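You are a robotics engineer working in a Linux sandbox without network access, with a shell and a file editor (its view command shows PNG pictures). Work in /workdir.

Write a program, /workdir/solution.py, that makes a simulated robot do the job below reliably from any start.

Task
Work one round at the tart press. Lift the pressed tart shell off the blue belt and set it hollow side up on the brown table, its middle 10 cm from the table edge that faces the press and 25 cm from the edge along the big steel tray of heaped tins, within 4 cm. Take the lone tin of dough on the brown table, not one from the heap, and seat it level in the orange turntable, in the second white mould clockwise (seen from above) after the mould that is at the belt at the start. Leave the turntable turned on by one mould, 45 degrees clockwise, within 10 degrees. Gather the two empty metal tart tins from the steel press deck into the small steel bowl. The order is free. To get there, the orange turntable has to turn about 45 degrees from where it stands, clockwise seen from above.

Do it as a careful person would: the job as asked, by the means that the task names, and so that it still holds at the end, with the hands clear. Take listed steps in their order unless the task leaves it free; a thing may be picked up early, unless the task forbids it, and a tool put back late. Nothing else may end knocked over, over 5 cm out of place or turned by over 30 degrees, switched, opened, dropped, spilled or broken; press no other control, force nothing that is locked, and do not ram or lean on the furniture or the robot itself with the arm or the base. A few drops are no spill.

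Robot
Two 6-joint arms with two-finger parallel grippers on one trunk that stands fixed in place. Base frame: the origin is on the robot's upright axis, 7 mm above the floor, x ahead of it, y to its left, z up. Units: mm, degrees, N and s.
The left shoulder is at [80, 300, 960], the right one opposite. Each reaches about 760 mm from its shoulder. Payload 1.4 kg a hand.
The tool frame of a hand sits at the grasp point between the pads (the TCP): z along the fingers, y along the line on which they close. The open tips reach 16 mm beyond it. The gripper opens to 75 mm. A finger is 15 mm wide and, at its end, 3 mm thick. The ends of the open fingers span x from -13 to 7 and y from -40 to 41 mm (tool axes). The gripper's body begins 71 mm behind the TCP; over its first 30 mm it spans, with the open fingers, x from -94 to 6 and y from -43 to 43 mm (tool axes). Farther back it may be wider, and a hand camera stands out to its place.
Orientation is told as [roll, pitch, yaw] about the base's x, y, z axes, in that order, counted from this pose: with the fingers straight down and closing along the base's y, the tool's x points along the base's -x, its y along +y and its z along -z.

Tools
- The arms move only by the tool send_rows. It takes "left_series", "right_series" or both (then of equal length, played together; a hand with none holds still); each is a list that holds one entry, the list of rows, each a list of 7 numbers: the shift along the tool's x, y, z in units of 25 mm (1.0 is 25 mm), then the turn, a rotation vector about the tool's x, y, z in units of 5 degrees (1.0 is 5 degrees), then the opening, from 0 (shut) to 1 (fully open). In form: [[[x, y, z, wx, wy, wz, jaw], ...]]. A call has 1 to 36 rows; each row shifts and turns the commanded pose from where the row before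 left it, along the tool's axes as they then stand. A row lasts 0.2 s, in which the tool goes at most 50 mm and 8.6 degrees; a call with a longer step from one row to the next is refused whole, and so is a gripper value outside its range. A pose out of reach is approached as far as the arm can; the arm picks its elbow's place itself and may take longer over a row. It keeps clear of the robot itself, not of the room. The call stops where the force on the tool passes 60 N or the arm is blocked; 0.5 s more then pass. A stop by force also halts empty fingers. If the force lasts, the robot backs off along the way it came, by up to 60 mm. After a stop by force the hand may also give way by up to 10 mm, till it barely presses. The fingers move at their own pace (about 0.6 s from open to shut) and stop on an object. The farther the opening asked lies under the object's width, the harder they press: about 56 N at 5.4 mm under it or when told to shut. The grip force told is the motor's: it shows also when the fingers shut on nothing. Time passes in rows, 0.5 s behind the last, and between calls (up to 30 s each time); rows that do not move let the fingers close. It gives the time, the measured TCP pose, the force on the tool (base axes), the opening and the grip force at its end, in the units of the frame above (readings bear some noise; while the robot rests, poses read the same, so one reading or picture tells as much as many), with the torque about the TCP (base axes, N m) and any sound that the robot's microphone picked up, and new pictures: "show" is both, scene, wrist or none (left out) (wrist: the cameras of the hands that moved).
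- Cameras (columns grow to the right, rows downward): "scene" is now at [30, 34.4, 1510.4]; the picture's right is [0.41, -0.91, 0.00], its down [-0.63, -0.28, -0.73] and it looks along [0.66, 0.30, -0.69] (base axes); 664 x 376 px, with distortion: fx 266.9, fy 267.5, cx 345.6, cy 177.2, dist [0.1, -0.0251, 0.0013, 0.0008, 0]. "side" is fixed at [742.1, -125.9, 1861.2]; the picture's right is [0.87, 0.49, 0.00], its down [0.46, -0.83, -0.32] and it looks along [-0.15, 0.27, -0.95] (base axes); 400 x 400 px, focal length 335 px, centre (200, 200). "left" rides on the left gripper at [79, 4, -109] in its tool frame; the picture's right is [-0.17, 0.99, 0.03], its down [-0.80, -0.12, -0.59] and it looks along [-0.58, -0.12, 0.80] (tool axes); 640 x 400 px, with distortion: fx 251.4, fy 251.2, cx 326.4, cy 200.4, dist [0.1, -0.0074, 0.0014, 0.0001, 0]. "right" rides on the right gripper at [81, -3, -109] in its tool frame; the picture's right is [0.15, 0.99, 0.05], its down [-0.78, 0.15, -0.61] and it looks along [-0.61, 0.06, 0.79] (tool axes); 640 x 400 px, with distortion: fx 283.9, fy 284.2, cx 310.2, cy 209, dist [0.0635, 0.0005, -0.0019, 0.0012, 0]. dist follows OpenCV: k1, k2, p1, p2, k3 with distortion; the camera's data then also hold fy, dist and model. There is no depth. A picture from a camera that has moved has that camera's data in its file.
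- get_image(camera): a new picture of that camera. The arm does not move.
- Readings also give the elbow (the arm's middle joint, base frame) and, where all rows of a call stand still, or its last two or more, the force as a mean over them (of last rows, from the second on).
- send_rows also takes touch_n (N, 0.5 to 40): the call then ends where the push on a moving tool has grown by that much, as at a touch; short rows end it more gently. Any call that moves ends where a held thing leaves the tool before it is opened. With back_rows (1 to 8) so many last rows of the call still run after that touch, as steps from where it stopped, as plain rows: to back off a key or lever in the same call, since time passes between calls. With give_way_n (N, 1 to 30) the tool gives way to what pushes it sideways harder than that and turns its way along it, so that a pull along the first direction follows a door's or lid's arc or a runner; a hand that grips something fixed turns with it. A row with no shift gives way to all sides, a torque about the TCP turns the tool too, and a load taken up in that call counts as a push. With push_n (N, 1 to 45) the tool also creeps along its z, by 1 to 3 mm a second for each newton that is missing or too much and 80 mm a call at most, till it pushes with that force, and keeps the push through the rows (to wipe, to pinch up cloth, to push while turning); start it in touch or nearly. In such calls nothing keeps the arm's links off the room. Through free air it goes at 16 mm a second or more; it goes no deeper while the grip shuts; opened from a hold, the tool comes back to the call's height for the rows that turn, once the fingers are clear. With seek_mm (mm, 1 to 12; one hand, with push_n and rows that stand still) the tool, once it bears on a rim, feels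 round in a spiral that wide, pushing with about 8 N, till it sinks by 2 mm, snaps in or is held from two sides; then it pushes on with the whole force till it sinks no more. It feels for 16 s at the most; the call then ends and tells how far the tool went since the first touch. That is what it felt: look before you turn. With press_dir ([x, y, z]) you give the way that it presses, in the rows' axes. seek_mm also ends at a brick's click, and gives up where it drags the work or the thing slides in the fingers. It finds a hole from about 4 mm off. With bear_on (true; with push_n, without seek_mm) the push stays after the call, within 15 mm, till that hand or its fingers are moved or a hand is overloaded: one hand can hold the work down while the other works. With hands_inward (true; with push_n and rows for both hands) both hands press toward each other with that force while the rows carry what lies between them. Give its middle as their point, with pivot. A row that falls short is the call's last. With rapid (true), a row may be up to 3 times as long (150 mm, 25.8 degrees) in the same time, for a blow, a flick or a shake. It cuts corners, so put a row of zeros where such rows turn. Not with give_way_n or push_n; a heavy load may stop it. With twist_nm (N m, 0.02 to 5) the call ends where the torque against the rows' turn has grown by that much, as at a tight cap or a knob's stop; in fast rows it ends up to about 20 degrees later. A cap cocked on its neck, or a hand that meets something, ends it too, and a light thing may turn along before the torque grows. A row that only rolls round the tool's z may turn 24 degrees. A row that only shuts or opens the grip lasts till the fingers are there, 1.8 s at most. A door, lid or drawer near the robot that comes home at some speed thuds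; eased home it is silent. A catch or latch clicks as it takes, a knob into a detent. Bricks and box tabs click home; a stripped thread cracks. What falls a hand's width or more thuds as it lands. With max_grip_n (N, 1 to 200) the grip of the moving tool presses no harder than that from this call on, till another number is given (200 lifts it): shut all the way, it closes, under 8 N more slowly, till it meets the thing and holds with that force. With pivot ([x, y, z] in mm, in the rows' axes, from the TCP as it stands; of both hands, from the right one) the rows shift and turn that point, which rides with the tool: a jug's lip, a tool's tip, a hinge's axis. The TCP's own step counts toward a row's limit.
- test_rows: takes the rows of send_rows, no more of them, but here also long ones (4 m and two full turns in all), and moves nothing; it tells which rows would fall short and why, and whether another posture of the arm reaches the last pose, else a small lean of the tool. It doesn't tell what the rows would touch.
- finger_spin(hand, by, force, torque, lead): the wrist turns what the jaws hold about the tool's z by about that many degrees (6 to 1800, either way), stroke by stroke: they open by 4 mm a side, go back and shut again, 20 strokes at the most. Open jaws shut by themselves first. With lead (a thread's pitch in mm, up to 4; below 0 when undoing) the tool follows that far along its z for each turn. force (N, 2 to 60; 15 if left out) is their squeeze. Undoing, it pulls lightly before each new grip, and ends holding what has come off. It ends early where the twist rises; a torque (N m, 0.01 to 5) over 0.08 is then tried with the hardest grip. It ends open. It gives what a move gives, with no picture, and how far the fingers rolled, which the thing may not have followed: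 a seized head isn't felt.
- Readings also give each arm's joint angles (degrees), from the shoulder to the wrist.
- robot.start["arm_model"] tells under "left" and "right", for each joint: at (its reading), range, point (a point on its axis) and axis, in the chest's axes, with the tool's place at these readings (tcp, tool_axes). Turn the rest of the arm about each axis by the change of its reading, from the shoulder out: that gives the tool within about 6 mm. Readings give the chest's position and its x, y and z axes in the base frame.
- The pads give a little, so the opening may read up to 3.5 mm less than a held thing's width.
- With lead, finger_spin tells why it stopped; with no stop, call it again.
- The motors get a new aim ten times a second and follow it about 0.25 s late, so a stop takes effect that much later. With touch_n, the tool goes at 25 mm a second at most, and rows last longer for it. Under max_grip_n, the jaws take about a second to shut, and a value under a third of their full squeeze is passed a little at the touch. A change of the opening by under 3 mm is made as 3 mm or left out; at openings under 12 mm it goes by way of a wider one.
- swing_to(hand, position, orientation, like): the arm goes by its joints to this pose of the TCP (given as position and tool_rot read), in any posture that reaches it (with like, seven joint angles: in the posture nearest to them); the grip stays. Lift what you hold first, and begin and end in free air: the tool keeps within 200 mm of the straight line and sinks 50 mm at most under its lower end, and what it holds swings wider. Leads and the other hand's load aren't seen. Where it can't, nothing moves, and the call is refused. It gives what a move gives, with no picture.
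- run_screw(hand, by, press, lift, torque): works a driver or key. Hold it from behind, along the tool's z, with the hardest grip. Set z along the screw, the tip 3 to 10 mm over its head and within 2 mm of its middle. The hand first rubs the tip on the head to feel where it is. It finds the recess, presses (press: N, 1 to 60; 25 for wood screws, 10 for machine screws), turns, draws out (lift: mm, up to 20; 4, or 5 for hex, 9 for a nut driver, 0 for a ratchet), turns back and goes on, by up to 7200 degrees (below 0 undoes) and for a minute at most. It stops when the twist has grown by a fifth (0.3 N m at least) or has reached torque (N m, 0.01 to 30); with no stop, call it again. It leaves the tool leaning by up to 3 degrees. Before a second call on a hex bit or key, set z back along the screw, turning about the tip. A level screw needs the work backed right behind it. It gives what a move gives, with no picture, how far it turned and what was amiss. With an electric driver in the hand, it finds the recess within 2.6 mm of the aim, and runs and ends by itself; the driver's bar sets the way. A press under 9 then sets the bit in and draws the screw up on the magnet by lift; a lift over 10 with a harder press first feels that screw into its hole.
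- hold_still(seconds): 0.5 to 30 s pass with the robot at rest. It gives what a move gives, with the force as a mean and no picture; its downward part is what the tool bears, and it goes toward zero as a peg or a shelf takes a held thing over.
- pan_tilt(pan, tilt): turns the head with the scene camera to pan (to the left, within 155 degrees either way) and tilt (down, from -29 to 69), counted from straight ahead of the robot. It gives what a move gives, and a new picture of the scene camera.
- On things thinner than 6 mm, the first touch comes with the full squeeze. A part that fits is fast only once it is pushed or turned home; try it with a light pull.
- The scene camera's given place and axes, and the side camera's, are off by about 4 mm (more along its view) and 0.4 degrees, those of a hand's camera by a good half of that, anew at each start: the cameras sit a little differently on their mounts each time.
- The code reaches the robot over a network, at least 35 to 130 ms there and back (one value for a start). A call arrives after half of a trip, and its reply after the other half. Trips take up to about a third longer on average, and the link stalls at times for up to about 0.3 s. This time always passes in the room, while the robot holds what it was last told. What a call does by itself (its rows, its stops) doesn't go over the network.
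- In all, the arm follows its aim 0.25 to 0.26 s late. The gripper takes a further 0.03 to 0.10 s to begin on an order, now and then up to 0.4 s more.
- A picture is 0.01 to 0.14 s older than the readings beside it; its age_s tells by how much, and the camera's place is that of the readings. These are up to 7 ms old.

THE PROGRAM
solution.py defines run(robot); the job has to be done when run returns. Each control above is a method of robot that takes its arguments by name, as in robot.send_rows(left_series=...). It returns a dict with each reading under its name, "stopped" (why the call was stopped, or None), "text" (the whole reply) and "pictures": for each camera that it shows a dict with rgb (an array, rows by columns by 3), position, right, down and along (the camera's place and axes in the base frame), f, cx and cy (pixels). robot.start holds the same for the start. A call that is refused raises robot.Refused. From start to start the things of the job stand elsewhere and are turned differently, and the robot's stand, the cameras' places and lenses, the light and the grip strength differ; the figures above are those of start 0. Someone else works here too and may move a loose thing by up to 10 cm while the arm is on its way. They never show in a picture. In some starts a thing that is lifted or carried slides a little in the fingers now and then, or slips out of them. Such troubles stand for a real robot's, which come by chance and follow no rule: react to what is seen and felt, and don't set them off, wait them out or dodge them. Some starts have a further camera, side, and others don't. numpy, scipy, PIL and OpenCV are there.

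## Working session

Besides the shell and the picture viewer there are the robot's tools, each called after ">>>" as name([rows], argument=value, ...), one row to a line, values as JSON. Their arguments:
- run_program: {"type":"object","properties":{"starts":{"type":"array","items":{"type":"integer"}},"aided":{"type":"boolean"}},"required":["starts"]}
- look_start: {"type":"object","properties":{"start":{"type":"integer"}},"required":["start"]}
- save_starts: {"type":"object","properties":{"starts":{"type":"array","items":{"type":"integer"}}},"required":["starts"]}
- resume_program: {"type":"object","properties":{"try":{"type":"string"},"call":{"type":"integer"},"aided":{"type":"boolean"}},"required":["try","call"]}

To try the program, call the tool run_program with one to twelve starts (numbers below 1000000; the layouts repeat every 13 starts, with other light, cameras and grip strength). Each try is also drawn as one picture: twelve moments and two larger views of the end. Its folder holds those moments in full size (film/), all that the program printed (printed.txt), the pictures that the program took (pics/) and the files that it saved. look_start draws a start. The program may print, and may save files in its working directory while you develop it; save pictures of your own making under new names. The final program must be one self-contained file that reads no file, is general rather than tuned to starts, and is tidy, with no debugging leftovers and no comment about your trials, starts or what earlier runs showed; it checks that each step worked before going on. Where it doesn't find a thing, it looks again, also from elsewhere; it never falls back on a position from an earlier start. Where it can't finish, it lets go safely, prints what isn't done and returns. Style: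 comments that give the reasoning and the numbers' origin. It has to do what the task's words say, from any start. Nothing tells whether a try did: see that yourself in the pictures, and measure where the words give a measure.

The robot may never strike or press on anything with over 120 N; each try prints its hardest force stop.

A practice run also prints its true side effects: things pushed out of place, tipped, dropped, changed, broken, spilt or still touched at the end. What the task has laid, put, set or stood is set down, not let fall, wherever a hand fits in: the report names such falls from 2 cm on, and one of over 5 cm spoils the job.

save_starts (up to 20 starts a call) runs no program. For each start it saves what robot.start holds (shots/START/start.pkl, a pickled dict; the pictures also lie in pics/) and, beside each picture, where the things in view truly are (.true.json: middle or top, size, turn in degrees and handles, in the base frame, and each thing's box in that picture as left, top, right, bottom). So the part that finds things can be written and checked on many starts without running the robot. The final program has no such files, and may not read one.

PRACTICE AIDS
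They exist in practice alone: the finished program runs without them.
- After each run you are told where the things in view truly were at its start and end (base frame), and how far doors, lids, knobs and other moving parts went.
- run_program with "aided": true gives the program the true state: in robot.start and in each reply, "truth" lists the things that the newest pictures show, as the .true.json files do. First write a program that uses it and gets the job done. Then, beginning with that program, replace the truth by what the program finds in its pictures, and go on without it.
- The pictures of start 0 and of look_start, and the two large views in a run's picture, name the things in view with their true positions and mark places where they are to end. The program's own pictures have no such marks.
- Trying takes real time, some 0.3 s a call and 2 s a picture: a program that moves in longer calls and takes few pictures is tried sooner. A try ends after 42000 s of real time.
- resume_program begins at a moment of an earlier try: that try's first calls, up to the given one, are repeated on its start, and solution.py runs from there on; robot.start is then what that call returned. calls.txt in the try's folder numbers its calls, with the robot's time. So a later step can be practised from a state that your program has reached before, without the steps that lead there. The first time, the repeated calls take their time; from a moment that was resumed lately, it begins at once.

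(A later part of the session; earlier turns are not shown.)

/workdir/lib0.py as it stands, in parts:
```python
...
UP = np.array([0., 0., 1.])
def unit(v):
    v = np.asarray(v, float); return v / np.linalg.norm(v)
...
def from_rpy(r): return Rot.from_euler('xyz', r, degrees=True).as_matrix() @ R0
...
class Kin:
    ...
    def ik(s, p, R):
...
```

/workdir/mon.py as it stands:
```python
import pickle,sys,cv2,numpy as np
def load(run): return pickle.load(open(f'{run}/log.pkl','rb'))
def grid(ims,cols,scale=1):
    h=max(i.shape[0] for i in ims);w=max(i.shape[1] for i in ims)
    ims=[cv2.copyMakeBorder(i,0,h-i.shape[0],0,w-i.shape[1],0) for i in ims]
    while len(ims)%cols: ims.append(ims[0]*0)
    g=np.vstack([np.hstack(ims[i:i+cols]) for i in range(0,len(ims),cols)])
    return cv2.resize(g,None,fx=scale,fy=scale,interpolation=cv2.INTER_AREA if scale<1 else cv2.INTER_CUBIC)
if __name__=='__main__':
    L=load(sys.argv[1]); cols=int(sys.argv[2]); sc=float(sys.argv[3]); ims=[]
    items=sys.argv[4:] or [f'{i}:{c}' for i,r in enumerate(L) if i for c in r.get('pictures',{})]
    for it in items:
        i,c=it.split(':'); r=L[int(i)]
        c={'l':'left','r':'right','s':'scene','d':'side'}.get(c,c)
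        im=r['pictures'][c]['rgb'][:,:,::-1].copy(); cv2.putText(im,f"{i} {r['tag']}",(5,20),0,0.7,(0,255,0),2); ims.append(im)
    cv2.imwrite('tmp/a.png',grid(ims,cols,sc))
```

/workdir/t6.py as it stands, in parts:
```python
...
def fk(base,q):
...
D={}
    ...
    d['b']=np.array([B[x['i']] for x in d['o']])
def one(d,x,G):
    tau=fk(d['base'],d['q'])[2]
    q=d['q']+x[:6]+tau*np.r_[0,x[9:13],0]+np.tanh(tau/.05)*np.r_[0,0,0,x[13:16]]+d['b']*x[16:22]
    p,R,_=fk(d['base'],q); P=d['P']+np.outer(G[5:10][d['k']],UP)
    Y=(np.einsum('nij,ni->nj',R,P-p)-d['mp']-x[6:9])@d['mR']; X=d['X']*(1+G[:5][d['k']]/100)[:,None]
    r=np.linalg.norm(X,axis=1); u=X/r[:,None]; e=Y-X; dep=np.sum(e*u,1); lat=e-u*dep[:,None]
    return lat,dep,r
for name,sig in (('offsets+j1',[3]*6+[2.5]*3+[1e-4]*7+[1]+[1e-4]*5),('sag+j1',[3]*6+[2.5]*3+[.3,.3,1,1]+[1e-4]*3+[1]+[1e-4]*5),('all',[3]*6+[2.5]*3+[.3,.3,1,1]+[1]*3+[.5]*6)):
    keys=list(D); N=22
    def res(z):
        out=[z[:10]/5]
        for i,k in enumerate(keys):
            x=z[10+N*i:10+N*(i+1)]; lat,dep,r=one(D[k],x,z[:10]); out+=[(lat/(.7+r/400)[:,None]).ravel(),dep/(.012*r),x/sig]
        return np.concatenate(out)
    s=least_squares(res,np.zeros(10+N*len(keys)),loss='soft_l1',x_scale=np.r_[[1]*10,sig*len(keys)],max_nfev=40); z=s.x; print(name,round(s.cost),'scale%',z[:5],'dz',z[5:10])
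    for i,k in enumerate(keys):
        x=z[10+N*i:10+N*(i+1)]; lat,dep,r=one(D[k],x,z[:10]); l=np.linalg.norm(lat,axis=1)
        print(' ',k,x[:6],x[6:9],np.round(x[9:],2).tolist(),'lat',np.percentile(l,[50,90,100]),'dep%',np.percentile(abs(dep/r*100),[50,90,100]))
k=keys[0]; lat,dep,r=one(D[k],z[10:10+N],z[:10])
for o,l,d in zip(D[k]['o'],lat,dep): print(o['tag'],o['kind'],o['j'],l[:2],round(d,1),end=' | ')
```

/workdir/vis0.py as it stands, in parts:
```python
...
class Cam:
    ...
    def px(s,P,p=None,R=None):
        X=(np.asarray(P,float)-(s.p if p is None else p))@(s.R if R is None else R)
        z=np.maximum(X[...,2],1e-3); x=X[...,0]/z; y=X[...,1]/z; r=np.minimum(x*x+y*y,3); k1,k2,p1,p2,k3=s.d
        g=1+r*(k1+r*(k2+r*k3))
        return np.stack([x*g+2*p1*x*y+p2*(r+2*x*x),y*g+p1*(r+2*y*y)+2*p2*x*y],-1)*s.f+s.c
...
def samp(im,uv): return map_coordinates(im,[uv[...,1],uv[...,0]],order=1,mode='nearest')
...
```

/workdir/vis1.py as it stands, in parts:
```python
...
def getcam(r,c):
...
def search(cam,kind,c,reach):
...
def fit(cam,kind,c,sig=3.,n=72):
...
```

```bash
cd /workdir; python3 - <<'E'
s=open('t6.py').read()
a=s.index("def one(d,x,G):")
s=s[:a]+'''
def one(d,x,G):
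    tau=d.setdefault('tau',fk(d['base'],d['q'])[2])
    q=d['q']+x[:6]+tau*np.r_[0,x[9:13],0]+d['b']*x[13]+np.radians(d['q']-[0,45,60,50,0,0])*x[14:20]
    p,R,_=fk(d['base'],q); P=d['P']+np.outer(G[5:10][d['k']],UP)
    P=Rot.from_rotvec([x[23],x[24],0],degrees=True).apply(P-d['base'])+d['base']-x[20:23]
    Y=(np.einsum('nij,ni->nj',R,P-p)-d['mp']-x[6:9])@d['mR']; X=d['X']*(1+G[:5][d['k']]/100)[:,None]
    Y=Rot.from_rotvec(x[25:28],degrees=True).apply(Y)
    r=np.linalg.norm(X,axis=1); u=X/r[:,None]; e=Y-X; dep=np.sum(e*u,1); lat=e-u*dep[:,None]
    return lat,dep,r
G=np.array([-2.5,-2.5,-.5,1.5,1.4,0,0,0,.5,1.]); e=1e-4
for name,sig in (('gain',[3]*6+[2.5]*3+[.3,.3,1,1]+[.3]+[2]*6+[e]*5+[.3]*3),('base',[3]*6+[2.5]*3+[.3,.3,1,1]+[.3]+[e]*6+[10]*3+[1]*2+[.3]*3),('both',[3]*6+[2.5]*3+[.3,.3,1,1]+[.3]+[2]*6+[10]*3+[1]*2+[.3]*3)):
    print(name)
    for k in D:
        def res(x):
            lat,dep,r=one(D[k],x,G); return np.r_[(lat/(.7+r/400)[:,None]).ravel(),dep/(.012*r),x/sig]
        s=least_squares(res,np.zeros(28),loss='soft_l1',x_scale=sig,max_nfev=40); x=s.x
        lat,dep,r=one(D[k],x,G); l=np.linalg.norm(lat,axis=1)
        if k[1]=='left' or k[0]==8: print(' ',k,round(s.cost),x[:6],x[6:9],np.round(x[9:14],2).tolist(),x[14:20],x[20:25],'lat',np.percentile(l,[50,90,100]),'dep%',np.percentile(abs(dep/r*100),[50,90,100]))
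        if name=='both' and k[1]=='left': print('   ',[(o['kind'][0],int(r_),int(o['el']),round(float(d/r_*100),1)) for o,d,r_ in zip(D[k]['o'],dep,r) if o['kind'] in('pin','tin')][:22])
'''
open('t6.py','w').write(s)
E
python3 t6.py
```

```text
gain
  (0, 'left') 45 [-0.4  4.9 -5.7  3.2  0.6  4.3] [-0.4  0.3 -0.3] [-0.15, 0.28, 1.98, -0.16, 0.14] [-1.9  0.8  0.9  1.4  0.3  0.5] [ 0. -0. -0.  0.  0.] lat [1.7 2.7 4.3] dep% [0.8 2.1 3.2]
  (2, 'left') 32 [ 0.2  0.2 -1.2  0.9 -0.4 -0.4] [-2.6  1.9  5.6] [0.02, 0.01, 0.87, -0.07, 0.1] [-0.4 -0.1  0.2  0.1 -0.9  0. ] [ 0. -0. -0.  0.  0.] lat [0.9 1.8 2.7] dep% [0.6 1.8 2.9]
  (8, 'left') 51 [-0.3 -0.2 -0.3  0.   1.2 -1.8] [0.8 1.2 0.1] [-0.0, 0.04, 0.53, -0.16, 0.09] [-0.   0.5  0.3  0.  -0.4  0.2] [-0. -0. -0.  0.  0.] lat [1.4 3.4 6.5] dep% [0.7 2.  3.3]
  (8, 'right') 21 [ 0.8 -0.  -0.8  0.4 -1.7  1.1] [-0.7 -0.  -0.3] [0.08, 0.07, 0.42, 0.04, 0.12] [-0.4 -1.3 -1.  -0.5 -0.   0.6] [0. 0. 0. 0. 0.] lat [ 1.4  7.2 10.3] dep% [0.8 1.9 2.3]
base
  (0, 'left') 49 [ 0.1  2.5 -0.6  4.6  0.8  4.9] [ 0.7 -0.1 -1.3] [0.01, -0.31, 1.23, -0.51, 0.1] [-0.  0. -0. -0.  0.  0.] [12.5 -3.5 -5.3  0.3  1.1] lat [1.7 3.8 4.5] dep% [0.7 2.1 2.6]
  (2, 'left') 28 [ 0.1  0.   0.1  1.  -0.3 -0.3] [-2.6  1.9  1.3] [0.02, -0.08, 0.4, 0.14, 0.1] [ 0. -0.  0. -0. -0. -0.] [ 3.6  1.4 -2.8  0.3  0.2] lat [0.8 1.8 2.3] dep% [0.5 1.8 2.8]
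  (8, 'left') 50 [-0.4 -0.2  0.2 -0.6  1.5 -1.7] [ 0.5  1.4 -1.4] [0.05, 0.03, 0.52, -0.05, 0.08] [ 0.  0.  0. -0. -0.  0.] [-0.7 -0.8 -0.9  0.3  0.7] lat [1.4 2.9 6.7] dep% [0.7 2.1 3.4]
  (8, 'right') 21 [ 0.2 -0.4 -1.4  0.9 -0.9  1.7] [-0.5 -0.5 -0.5] [0.15, 0.09, 0.91, 0.06, 0.12] [-0. -0. -0.  0. -0.  0.] [2.4 3.5 2.2 0.5 0.3] lat [1.5 6.2 9.8] dep% [0.7 2.1 2.2]
both
  (0, 'left') 39 [-0.   6.2 -3.4  4.1  1.1  4.7] [ 0.1  0.7 -0.4] [-0.28, 0.0, 1.27, -0.16, 0.09] [-1.2  1.4 -0.1 -0.1  0.2  0.5] [ 4.5 -4.6 -2.9  0.1  0.6] lat [1.4 2.4 4. ] dep% [0.8 1.9 3.2]
    [('p', 219, 40, -0.5), ('t', 250, 49, -1.1), ('p', 246, 66, 0.7), ('p', 330, 43, -0.8), ('p', 264, 59, -0.1), ('t', 337, 56, -1.9), ('p', 241, 67, 0.9), ('p', 292, 48, 0.8), ('p', 241, 66, 0.4), ('p', 261, 57, 0.4), ('p', 231, 46, 0.5), ('p', 272, 38, 0.1), ('t', 279, 50, 0.3), ('p', 195, 27, 0.3), ('p', 226, 49, 0.2), ('t', 240, 71, -3.2), ('t', 287, 48, 0.7), ('t', 174, 55, -0.5), ('t', 205, 67, -2.2), ('t', 230, 54, -0.0), ('t', 220, 70, -0.8), ('t', 236, 58, -1.3)]
  (2, 'left') 26 [ 0.  -1.2 -0.3  1.9 -0.3 -0.3] [-2.7  1.8  1.9] [0.1, -0.08, 0.16, -0.12, 0.1] [ 0.3 -0.1  0.2 -0.3 -0.6 -0. ] [ 5.3  2.4 -5.5  0.3  0.2] lat [0.7 1.5 2.4] dep% [0.5 1.9 2.8]
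    [('p', 223, 37, 0.0), ('p', 246, 65, 0.5), ('p', 297, 50, -0.9), ('p', 266, 57, 0.9), ('t', 348, 53, -2.7), ('t', 401, 43, -1.1), ('p', 243, 66, 0.2), ('p', 303, 48, -1.1), ('t', 428, 39, -1.7), ('p', 242, 65, 0.6), ('p', 257, 59, 0.1), ('p', 325, 43, -0.6), ('p', 227, 45, 0.5), ('p', 264, 37, 2.8), ('p', 276, 36, 0.5), ('t', 358, 36, -1.0), ('p', 170, 31, 0.0), ('p', 206, 25, 0.4), ('t', 334, 22, 2.2), ('p', 234, 47, 0.5), ('t', 242, 64, 0.4), ('t', 299, 47, 0.1)]
  (8, 'left') 47 [-0.4 -0.  -1.1  1.   1.5 -1.7] [-0.1  1.  -0.7] [0.08, -0.02, 0.31, -0.21, 0.09] [ 0.1  0.3  0.5 -0.4 -0.4  0.2] [-0.8 -0.6 -4.2  0.4  1. ] lat [1.2 3.1 6.6] dep% [0.6 2.  3.3]
    [('t', 296, 36, -0.1), ('p', 253, 65, 0.1), ('p', 309, 49, -1.4), ('p', 331, 44, -0.4), ('p', 266, 60, 0.2), ('t', 364, 51, -3.1), ('t', 419, 41, -1.4), ('p', 252, 67, 0.2), ('p', 309, 49, -0.6), ('p', 245, 65, 0.6), ('p', 270, 55, -0.2), ('p', 236, 46, -0.2), ('p', 283, 36, 1.3), ('p', 274, 38, -0.1), ('t', 370, 34, 1.9), ('p', 176, 31, 0.5), ('p', 197, 28, 0.5), ('t', 285, 29, -1.6), ('p', 232, 47, 0.7), ('t', 245, 62, -0.7), ('t', 300, 45, 0.8), ('p', 239, 26, -2.0)]
  (8, 'right') 20 [ 0.2 -0.1 -0.7  0.5 -1.   1.1] [-0.4 -0.4 -0.4] [0.09, 0.09, 0.44, 0.02, 0.13] [-0.3 -1.1 -1.  -0.6  0.   0.5] [0.7 4.3 2.3 0.5 0.3] lat [1.2 6.6 9.6] dep% [0.6 2.1 2.2]
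```

```bash
cd /workdir
cat > t7.py <<'E'
from vis1 import *; from mon import *
np.set_printoptions(precision=2)
for k,n in ((0,28),(2,24),(8,28)):
    L=load(f'runs/003_start{k}'); s=L[0]; h='left'; kin=Kin(s['arm_model'][h],s['chest position'])
    X=[];Y=[]; prev=kin.ik(np.array(s[h+'_position']),from_rpy(s[h+'_tool_rot']))[0]
    for r in L[1:n+1]:
        if 'cmd' not in r or r['cmd'][0]!=h: continue
        qc=kin.ik(*r['cmd'][1:])[0]; j=r[h+'_joint angles']; q=np.array([-j[0],j[1],j[3],j[4],j[5]-90,-j[6]])
        X.append(qc-prev);Y.append(q-qc);prev=q
    X=np.array(X);Y=np.array(Y); print(k,q-kin.ik(np.array(r[h+'_position']),from_rpy(r[h+'_tool_rot']))[0])
    for j in range(6):
        a=Y[X[:,j]>2,j];b=Y[X[:,j]<-2,j]; print('  ',j,'+',np.percentile(a,[10,50,90]),'-',np.percentile(b,[10,50,90]))
E
python3 t7.py
```

```text
0 [-0.   -0.03  0.02  0.07  0.03 -0.06]
   0 + [-0.17 -0.1   0.13] - [0.21 0.4  0.63]
   1 + [-1.38 -0.76  0.05] - [-0.45  0.47  1.04]
   2 + [-0.55 -0.27  0.05] - [-0.03  1.02  2.45]
   3 + [-1.58 -0.52 -0.03] - [-0.9   0.23  0.55]
   4 + [-0.62 -0.44 -0.01] - [-0.29  0.1   0.1 ]
   5 + [-0.2  -0.19 -0.08] - [0.19 0.32 0.44]
2 [ 0.04  0.08 -0.14  0.05 -0.    0.02]
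   0 + [-0.47 -0.26 -0.15] - [-0.04  0.33  0.5 ]
   1 + [-0.93 -0.59  0.15] - [0.35 0.62 0.98]
   2 + [-0.83 -0.73  0.05] - [-0.85  0.12  0.47]
   3 + [-0.37 -0.06  0.01] - [-0.12  0.54  0.68]
   4 + [-0.46 -0.45 -0.2 ] - [-0.21  0.37  0.54]
   5 + [-0.58 -0.31 -0.23] - [0.06 0.15 0.35]
8 [ 0.06  0.11 -0.33  0.21 -0.03  0.09]
   0 + [-0.25 -0.13 -0.05] - [0.13 0.28 0.41]
   1 + [-0.91  0.59  1.08] - [0.06 0.56 1.28]
   2 + [-1.9  -0.49 -0.37] - [-2.11 -0.5   0.62]
   3 + [-0.28  0.03  1.14] - [0.09 0.47 2.27]
   4 + [-0.41 -0.3  -0.03] - [-0.06  0.03  0.44]
   5 + [-0.62 -0.55 -0.39] - [0.13 0.18 0.21]
```

```bash
cd /workdir; cat > t8.py <<'E'
from vis1 import *; from mon import *
ims=[]
for k in (0,1,2,5,8,9):
    s=pickle.load(open(f'shots/{k}/start.pkl','rb'))
    for c in ('left','right'):
        cam=getcam(s,c); y,z=np.meshgrid(np.arange(-64,64,.2),np.arange(25,-45,-.2))
        uv=cam.px(cam.tp+np.stack([0*y+3,y,z],-1)@cam.tR.T).astype(np.float32)
        im=cv2.remap(cam.rgb[:,:,::-1],uv[...,0],uv[...,1],cv2.INTER_CUBIC); im=(255*(im/255)**.6).astype(np.uint8)
        for yy in (-50,-37.5,37.5,50): im[::4,int((yy+64)*5)]=(0,0,255)
        for zz in (16,0,-20,-40): im[int((25-zz)*5),::4]=(0,0,255)
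        ims.append(im); print(k,c,cam.mp,end='; ')
cv2.imwrite('tmp/a.png',grid(ims,3))
E
python3 t8.py
```

```text
0 left [  78.6    2.8 -110.9]; 0 right [  80.7   -2.9 -109.2]; 1 left [  84.9    4.4 -111.8]; 1 right [  80.6   -5.7 -108.1]; 2 left [  84.4    6.8 -110.1]; 2 right [  82.9   -5.7 -107.5]; 5 left [  85.8    2.4 -112. ]; 5 right [  84.1   -7.6 -105.4]; 8 left [  79.7    9.3 -112.6]; 8 right [  84.9   -4.6 -111.4]; 9 left [  87.7    4.  -110.4]; 9 right [  81.4   -8.1 -111.3]; 
```

View /workdir/tmp/a.png

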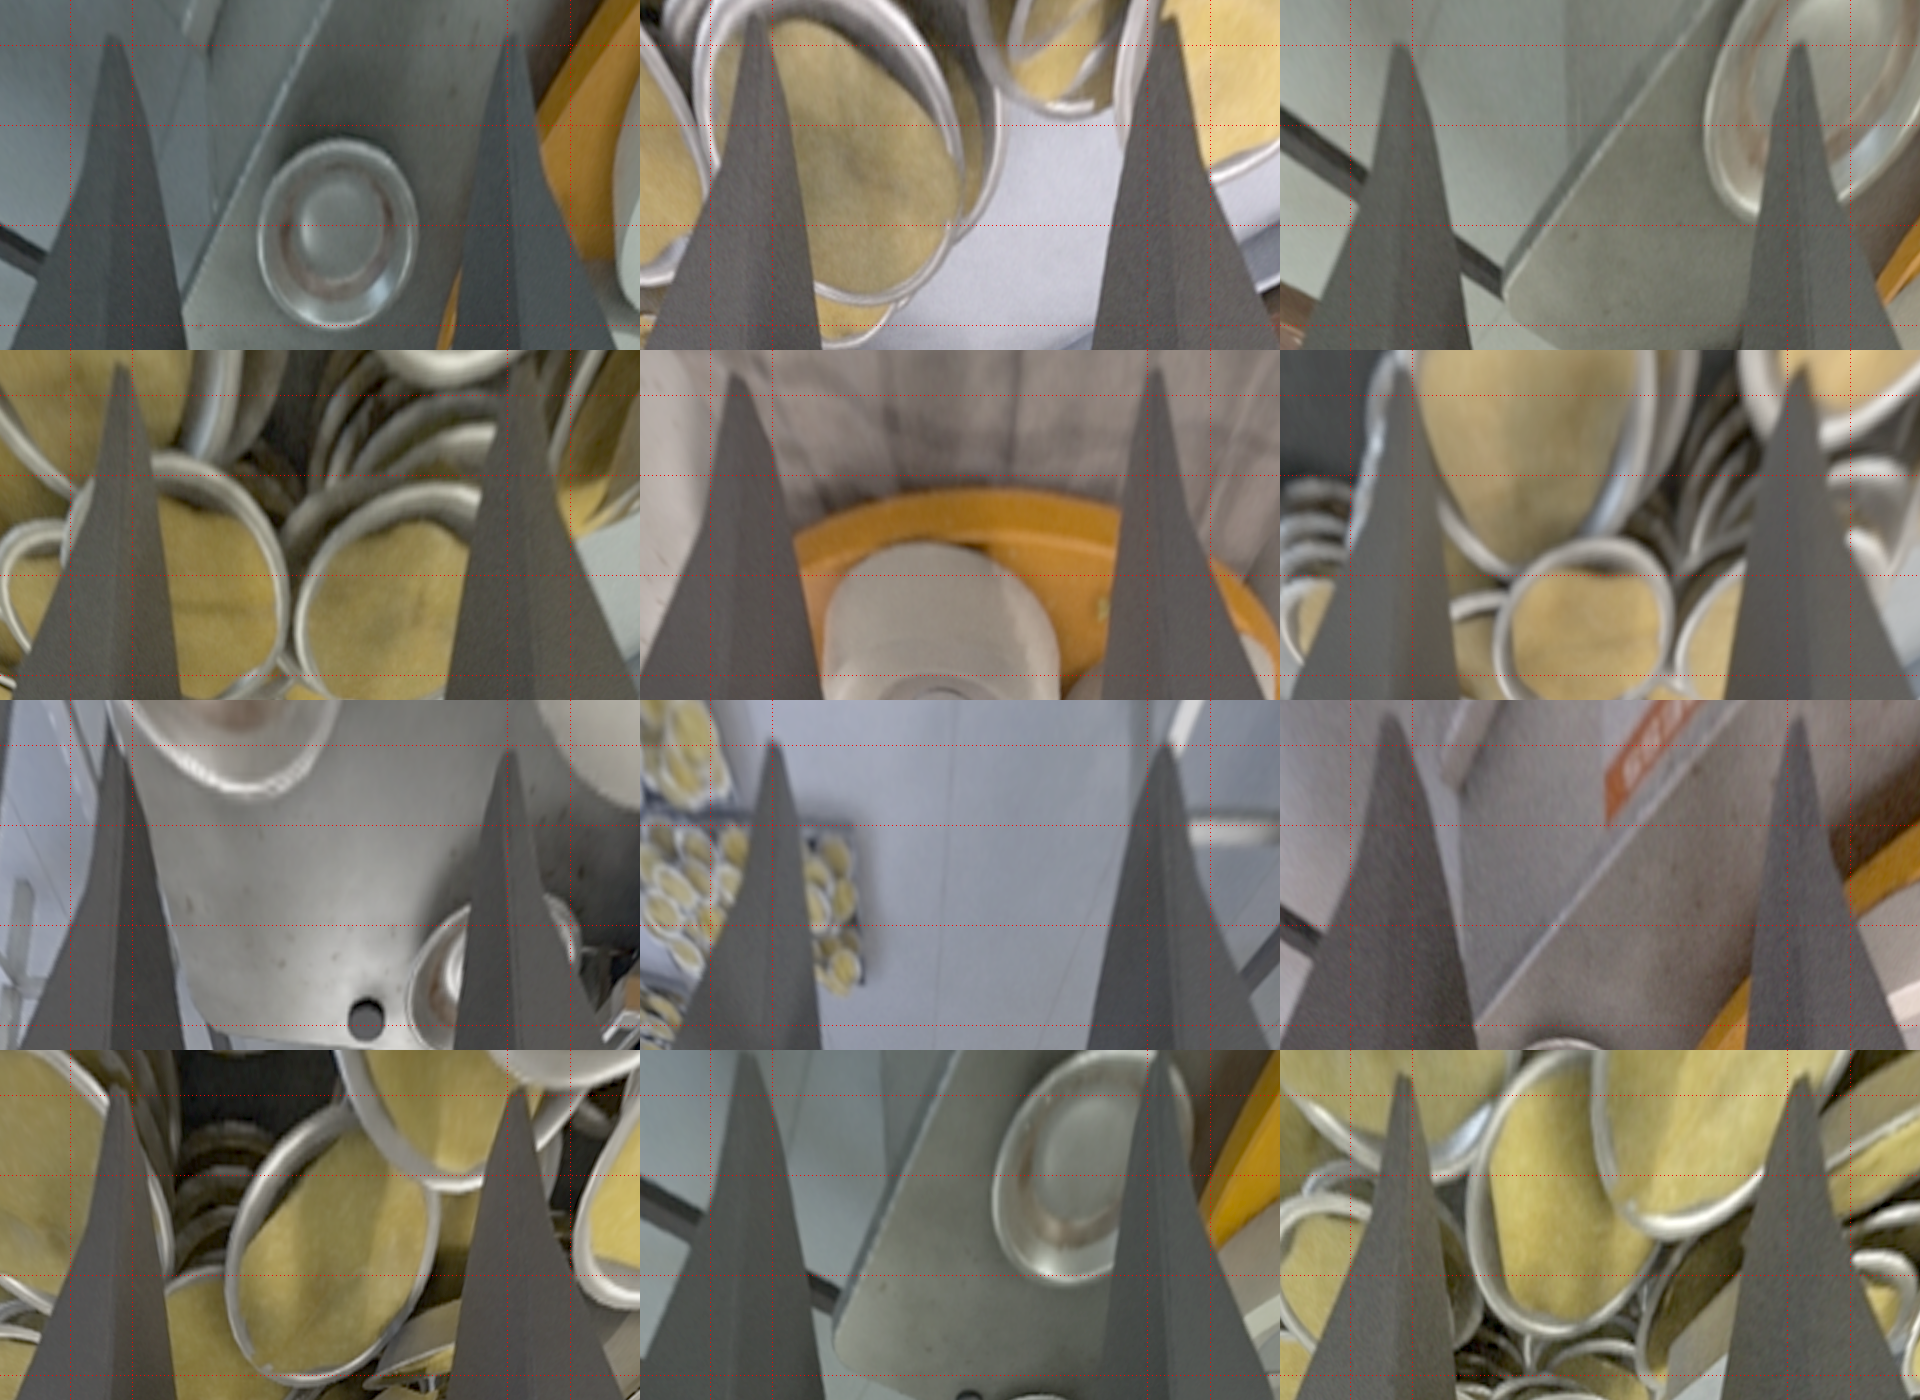

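```bash
cd /workdir; cat > t9.py <<'E'
from vis1 import *; from mon import *
cams=[getcam(pickle.load(open(f'shots/{k}/start.pkl','rb')),c) for k in (0,1,2,3,4,5,6,7,8,9,10,14,15,16,18,19) for c in ('left','right')]
def outline(m):
    a0,a1,a2,zb,z0,z1,z2=m
    P=np.array([[6,a2,-42],[6,a1,zb],[6,a0,11],[0,0,z0],[-14,0,z1],[-26,0,z2]])+[0,37.5,0]
    pts=[];tan=[]
    for s in (1,-1):
        for i in (0,1,3,4):
            a,b=P[i]*[1,s,1],P[i+1]*[1,s,1]
            for t in np.linspace(.08,.92,8): pts.append(a+(b-a)*t); tan.append(unit(b-a)*s)
    return np.array(pts),np.array(tan)
m=np.array([2.5,8,21,-16,16,15,-10.]); off=np.zeros((len(cams),3))
def proj(cam,P,o): return cam.px(P,cam.mp+o,cam.mR)
def norms(cam,P,T,o):
    t=proj(cam,P+T,o)-proj(cam,P,o); n=np.c_[-t[:,1],t[:,0]]; return n/np.linalg.norm(n,axis=1)[:,None]
for it in range(5):
    P,T=outline(m); E=[]
    for i,cam in enumerate(cams):
        g=cam.ch['grey']; n=norms(cam,P,T,off[i])
        if it<2:
            G=np.mgrid[-6:6.1:.5,-6:6.1:.5].reshape(2,-1).T@cam.mR.T[:2]
            uv=cam.px(P[None]-G[:,None],cam.mp,cam.mR); sc=np.clip(samp(g,uv+1.5*n)-samp(g,uv-1.5*n),-.3,.3).mean(1); off[i]=G[sc.argmax()]
        uv=proj(cam,P,off[i]); t=np.arange(-3,3.1,.25); Q=uv[:,None]+n[:,None]*t[:,None]
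        v=samp(g,Q+.7*n[:,None])-samp(g,Q-.7*n[:,None]); v=v*np.exp(samp(g,Q)-samp(g,uv-3*n)[:,None]); j=v.argmax(1); E.append((Q[np.arange(len(j)),j],n,v.max(1)>.06))
    def res(z):
        P,_=outline(z[:7]); o=z[7:].reshape(-1,3)
        return np.concatenate([np.sum((proj(c,P,o[i])-E[i][0])*E[i][1],1)*E[i][2]/.5 for i,c in enumerate(cams)]+[o.ravel()/2.5,o.mean(0)*5])
    s=least_squares(res,np.r_[m,off.ravel()],loss='soft_l1',max_nfev=10); m=s.x[:7]; off=s.x[7:].reshape(-1,3)
    print(m,np.median(abs(s.fun))*.5,np.mean([e[2].mean() for e in E]),off.mean(0),off.std(0))
print(off[[0,1,4,5,16,17]])
E
python3 t9.py
```

```text
[  2.4   7.1  19.  -13.9  17.8  10.8  -9.7] 0.23476832946756265 0.83837890625 [-0.7  0.4  0.2] [1.9 1.9 2.2]
[  2.3   6.7  18.6 -13.6  17.6   8.8  -9.7] 0.1946093378580335 0.84716796875 [-0.9  0.3  0. ] [1.8 1.7 2. ]
[  2.6   6.8  19.  -12.8  17.6   8.4 -10.2] 0.2067639925066394 0.86474609375 [-0.5  0.3 -0. ] [2.  1.7 2.5]
[  2.7   6.9  19.2 -12.4  18.    8.1 -10.2] 0.21475390552405735 0.86279296875 [-0.4  0.3 -0. ] [2.2 1.6 2.9]
[  2.9   7.   19.4 -12.3  18.1   8.  -10.2] 0.2283799486058014 0.86865234375 [-0.2  0.4 -0. ] [2.4 1.6 3.5]
[[ 0.1  1.5  1.1]
 [-2.7 -0.2  1.7]
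 [-3.9  2.1  4.6]
 [-0.4 -0.2 -2.7]
 [-1.3  0.9 -0. ]
 [-0.2  0.4  1. ]]
```

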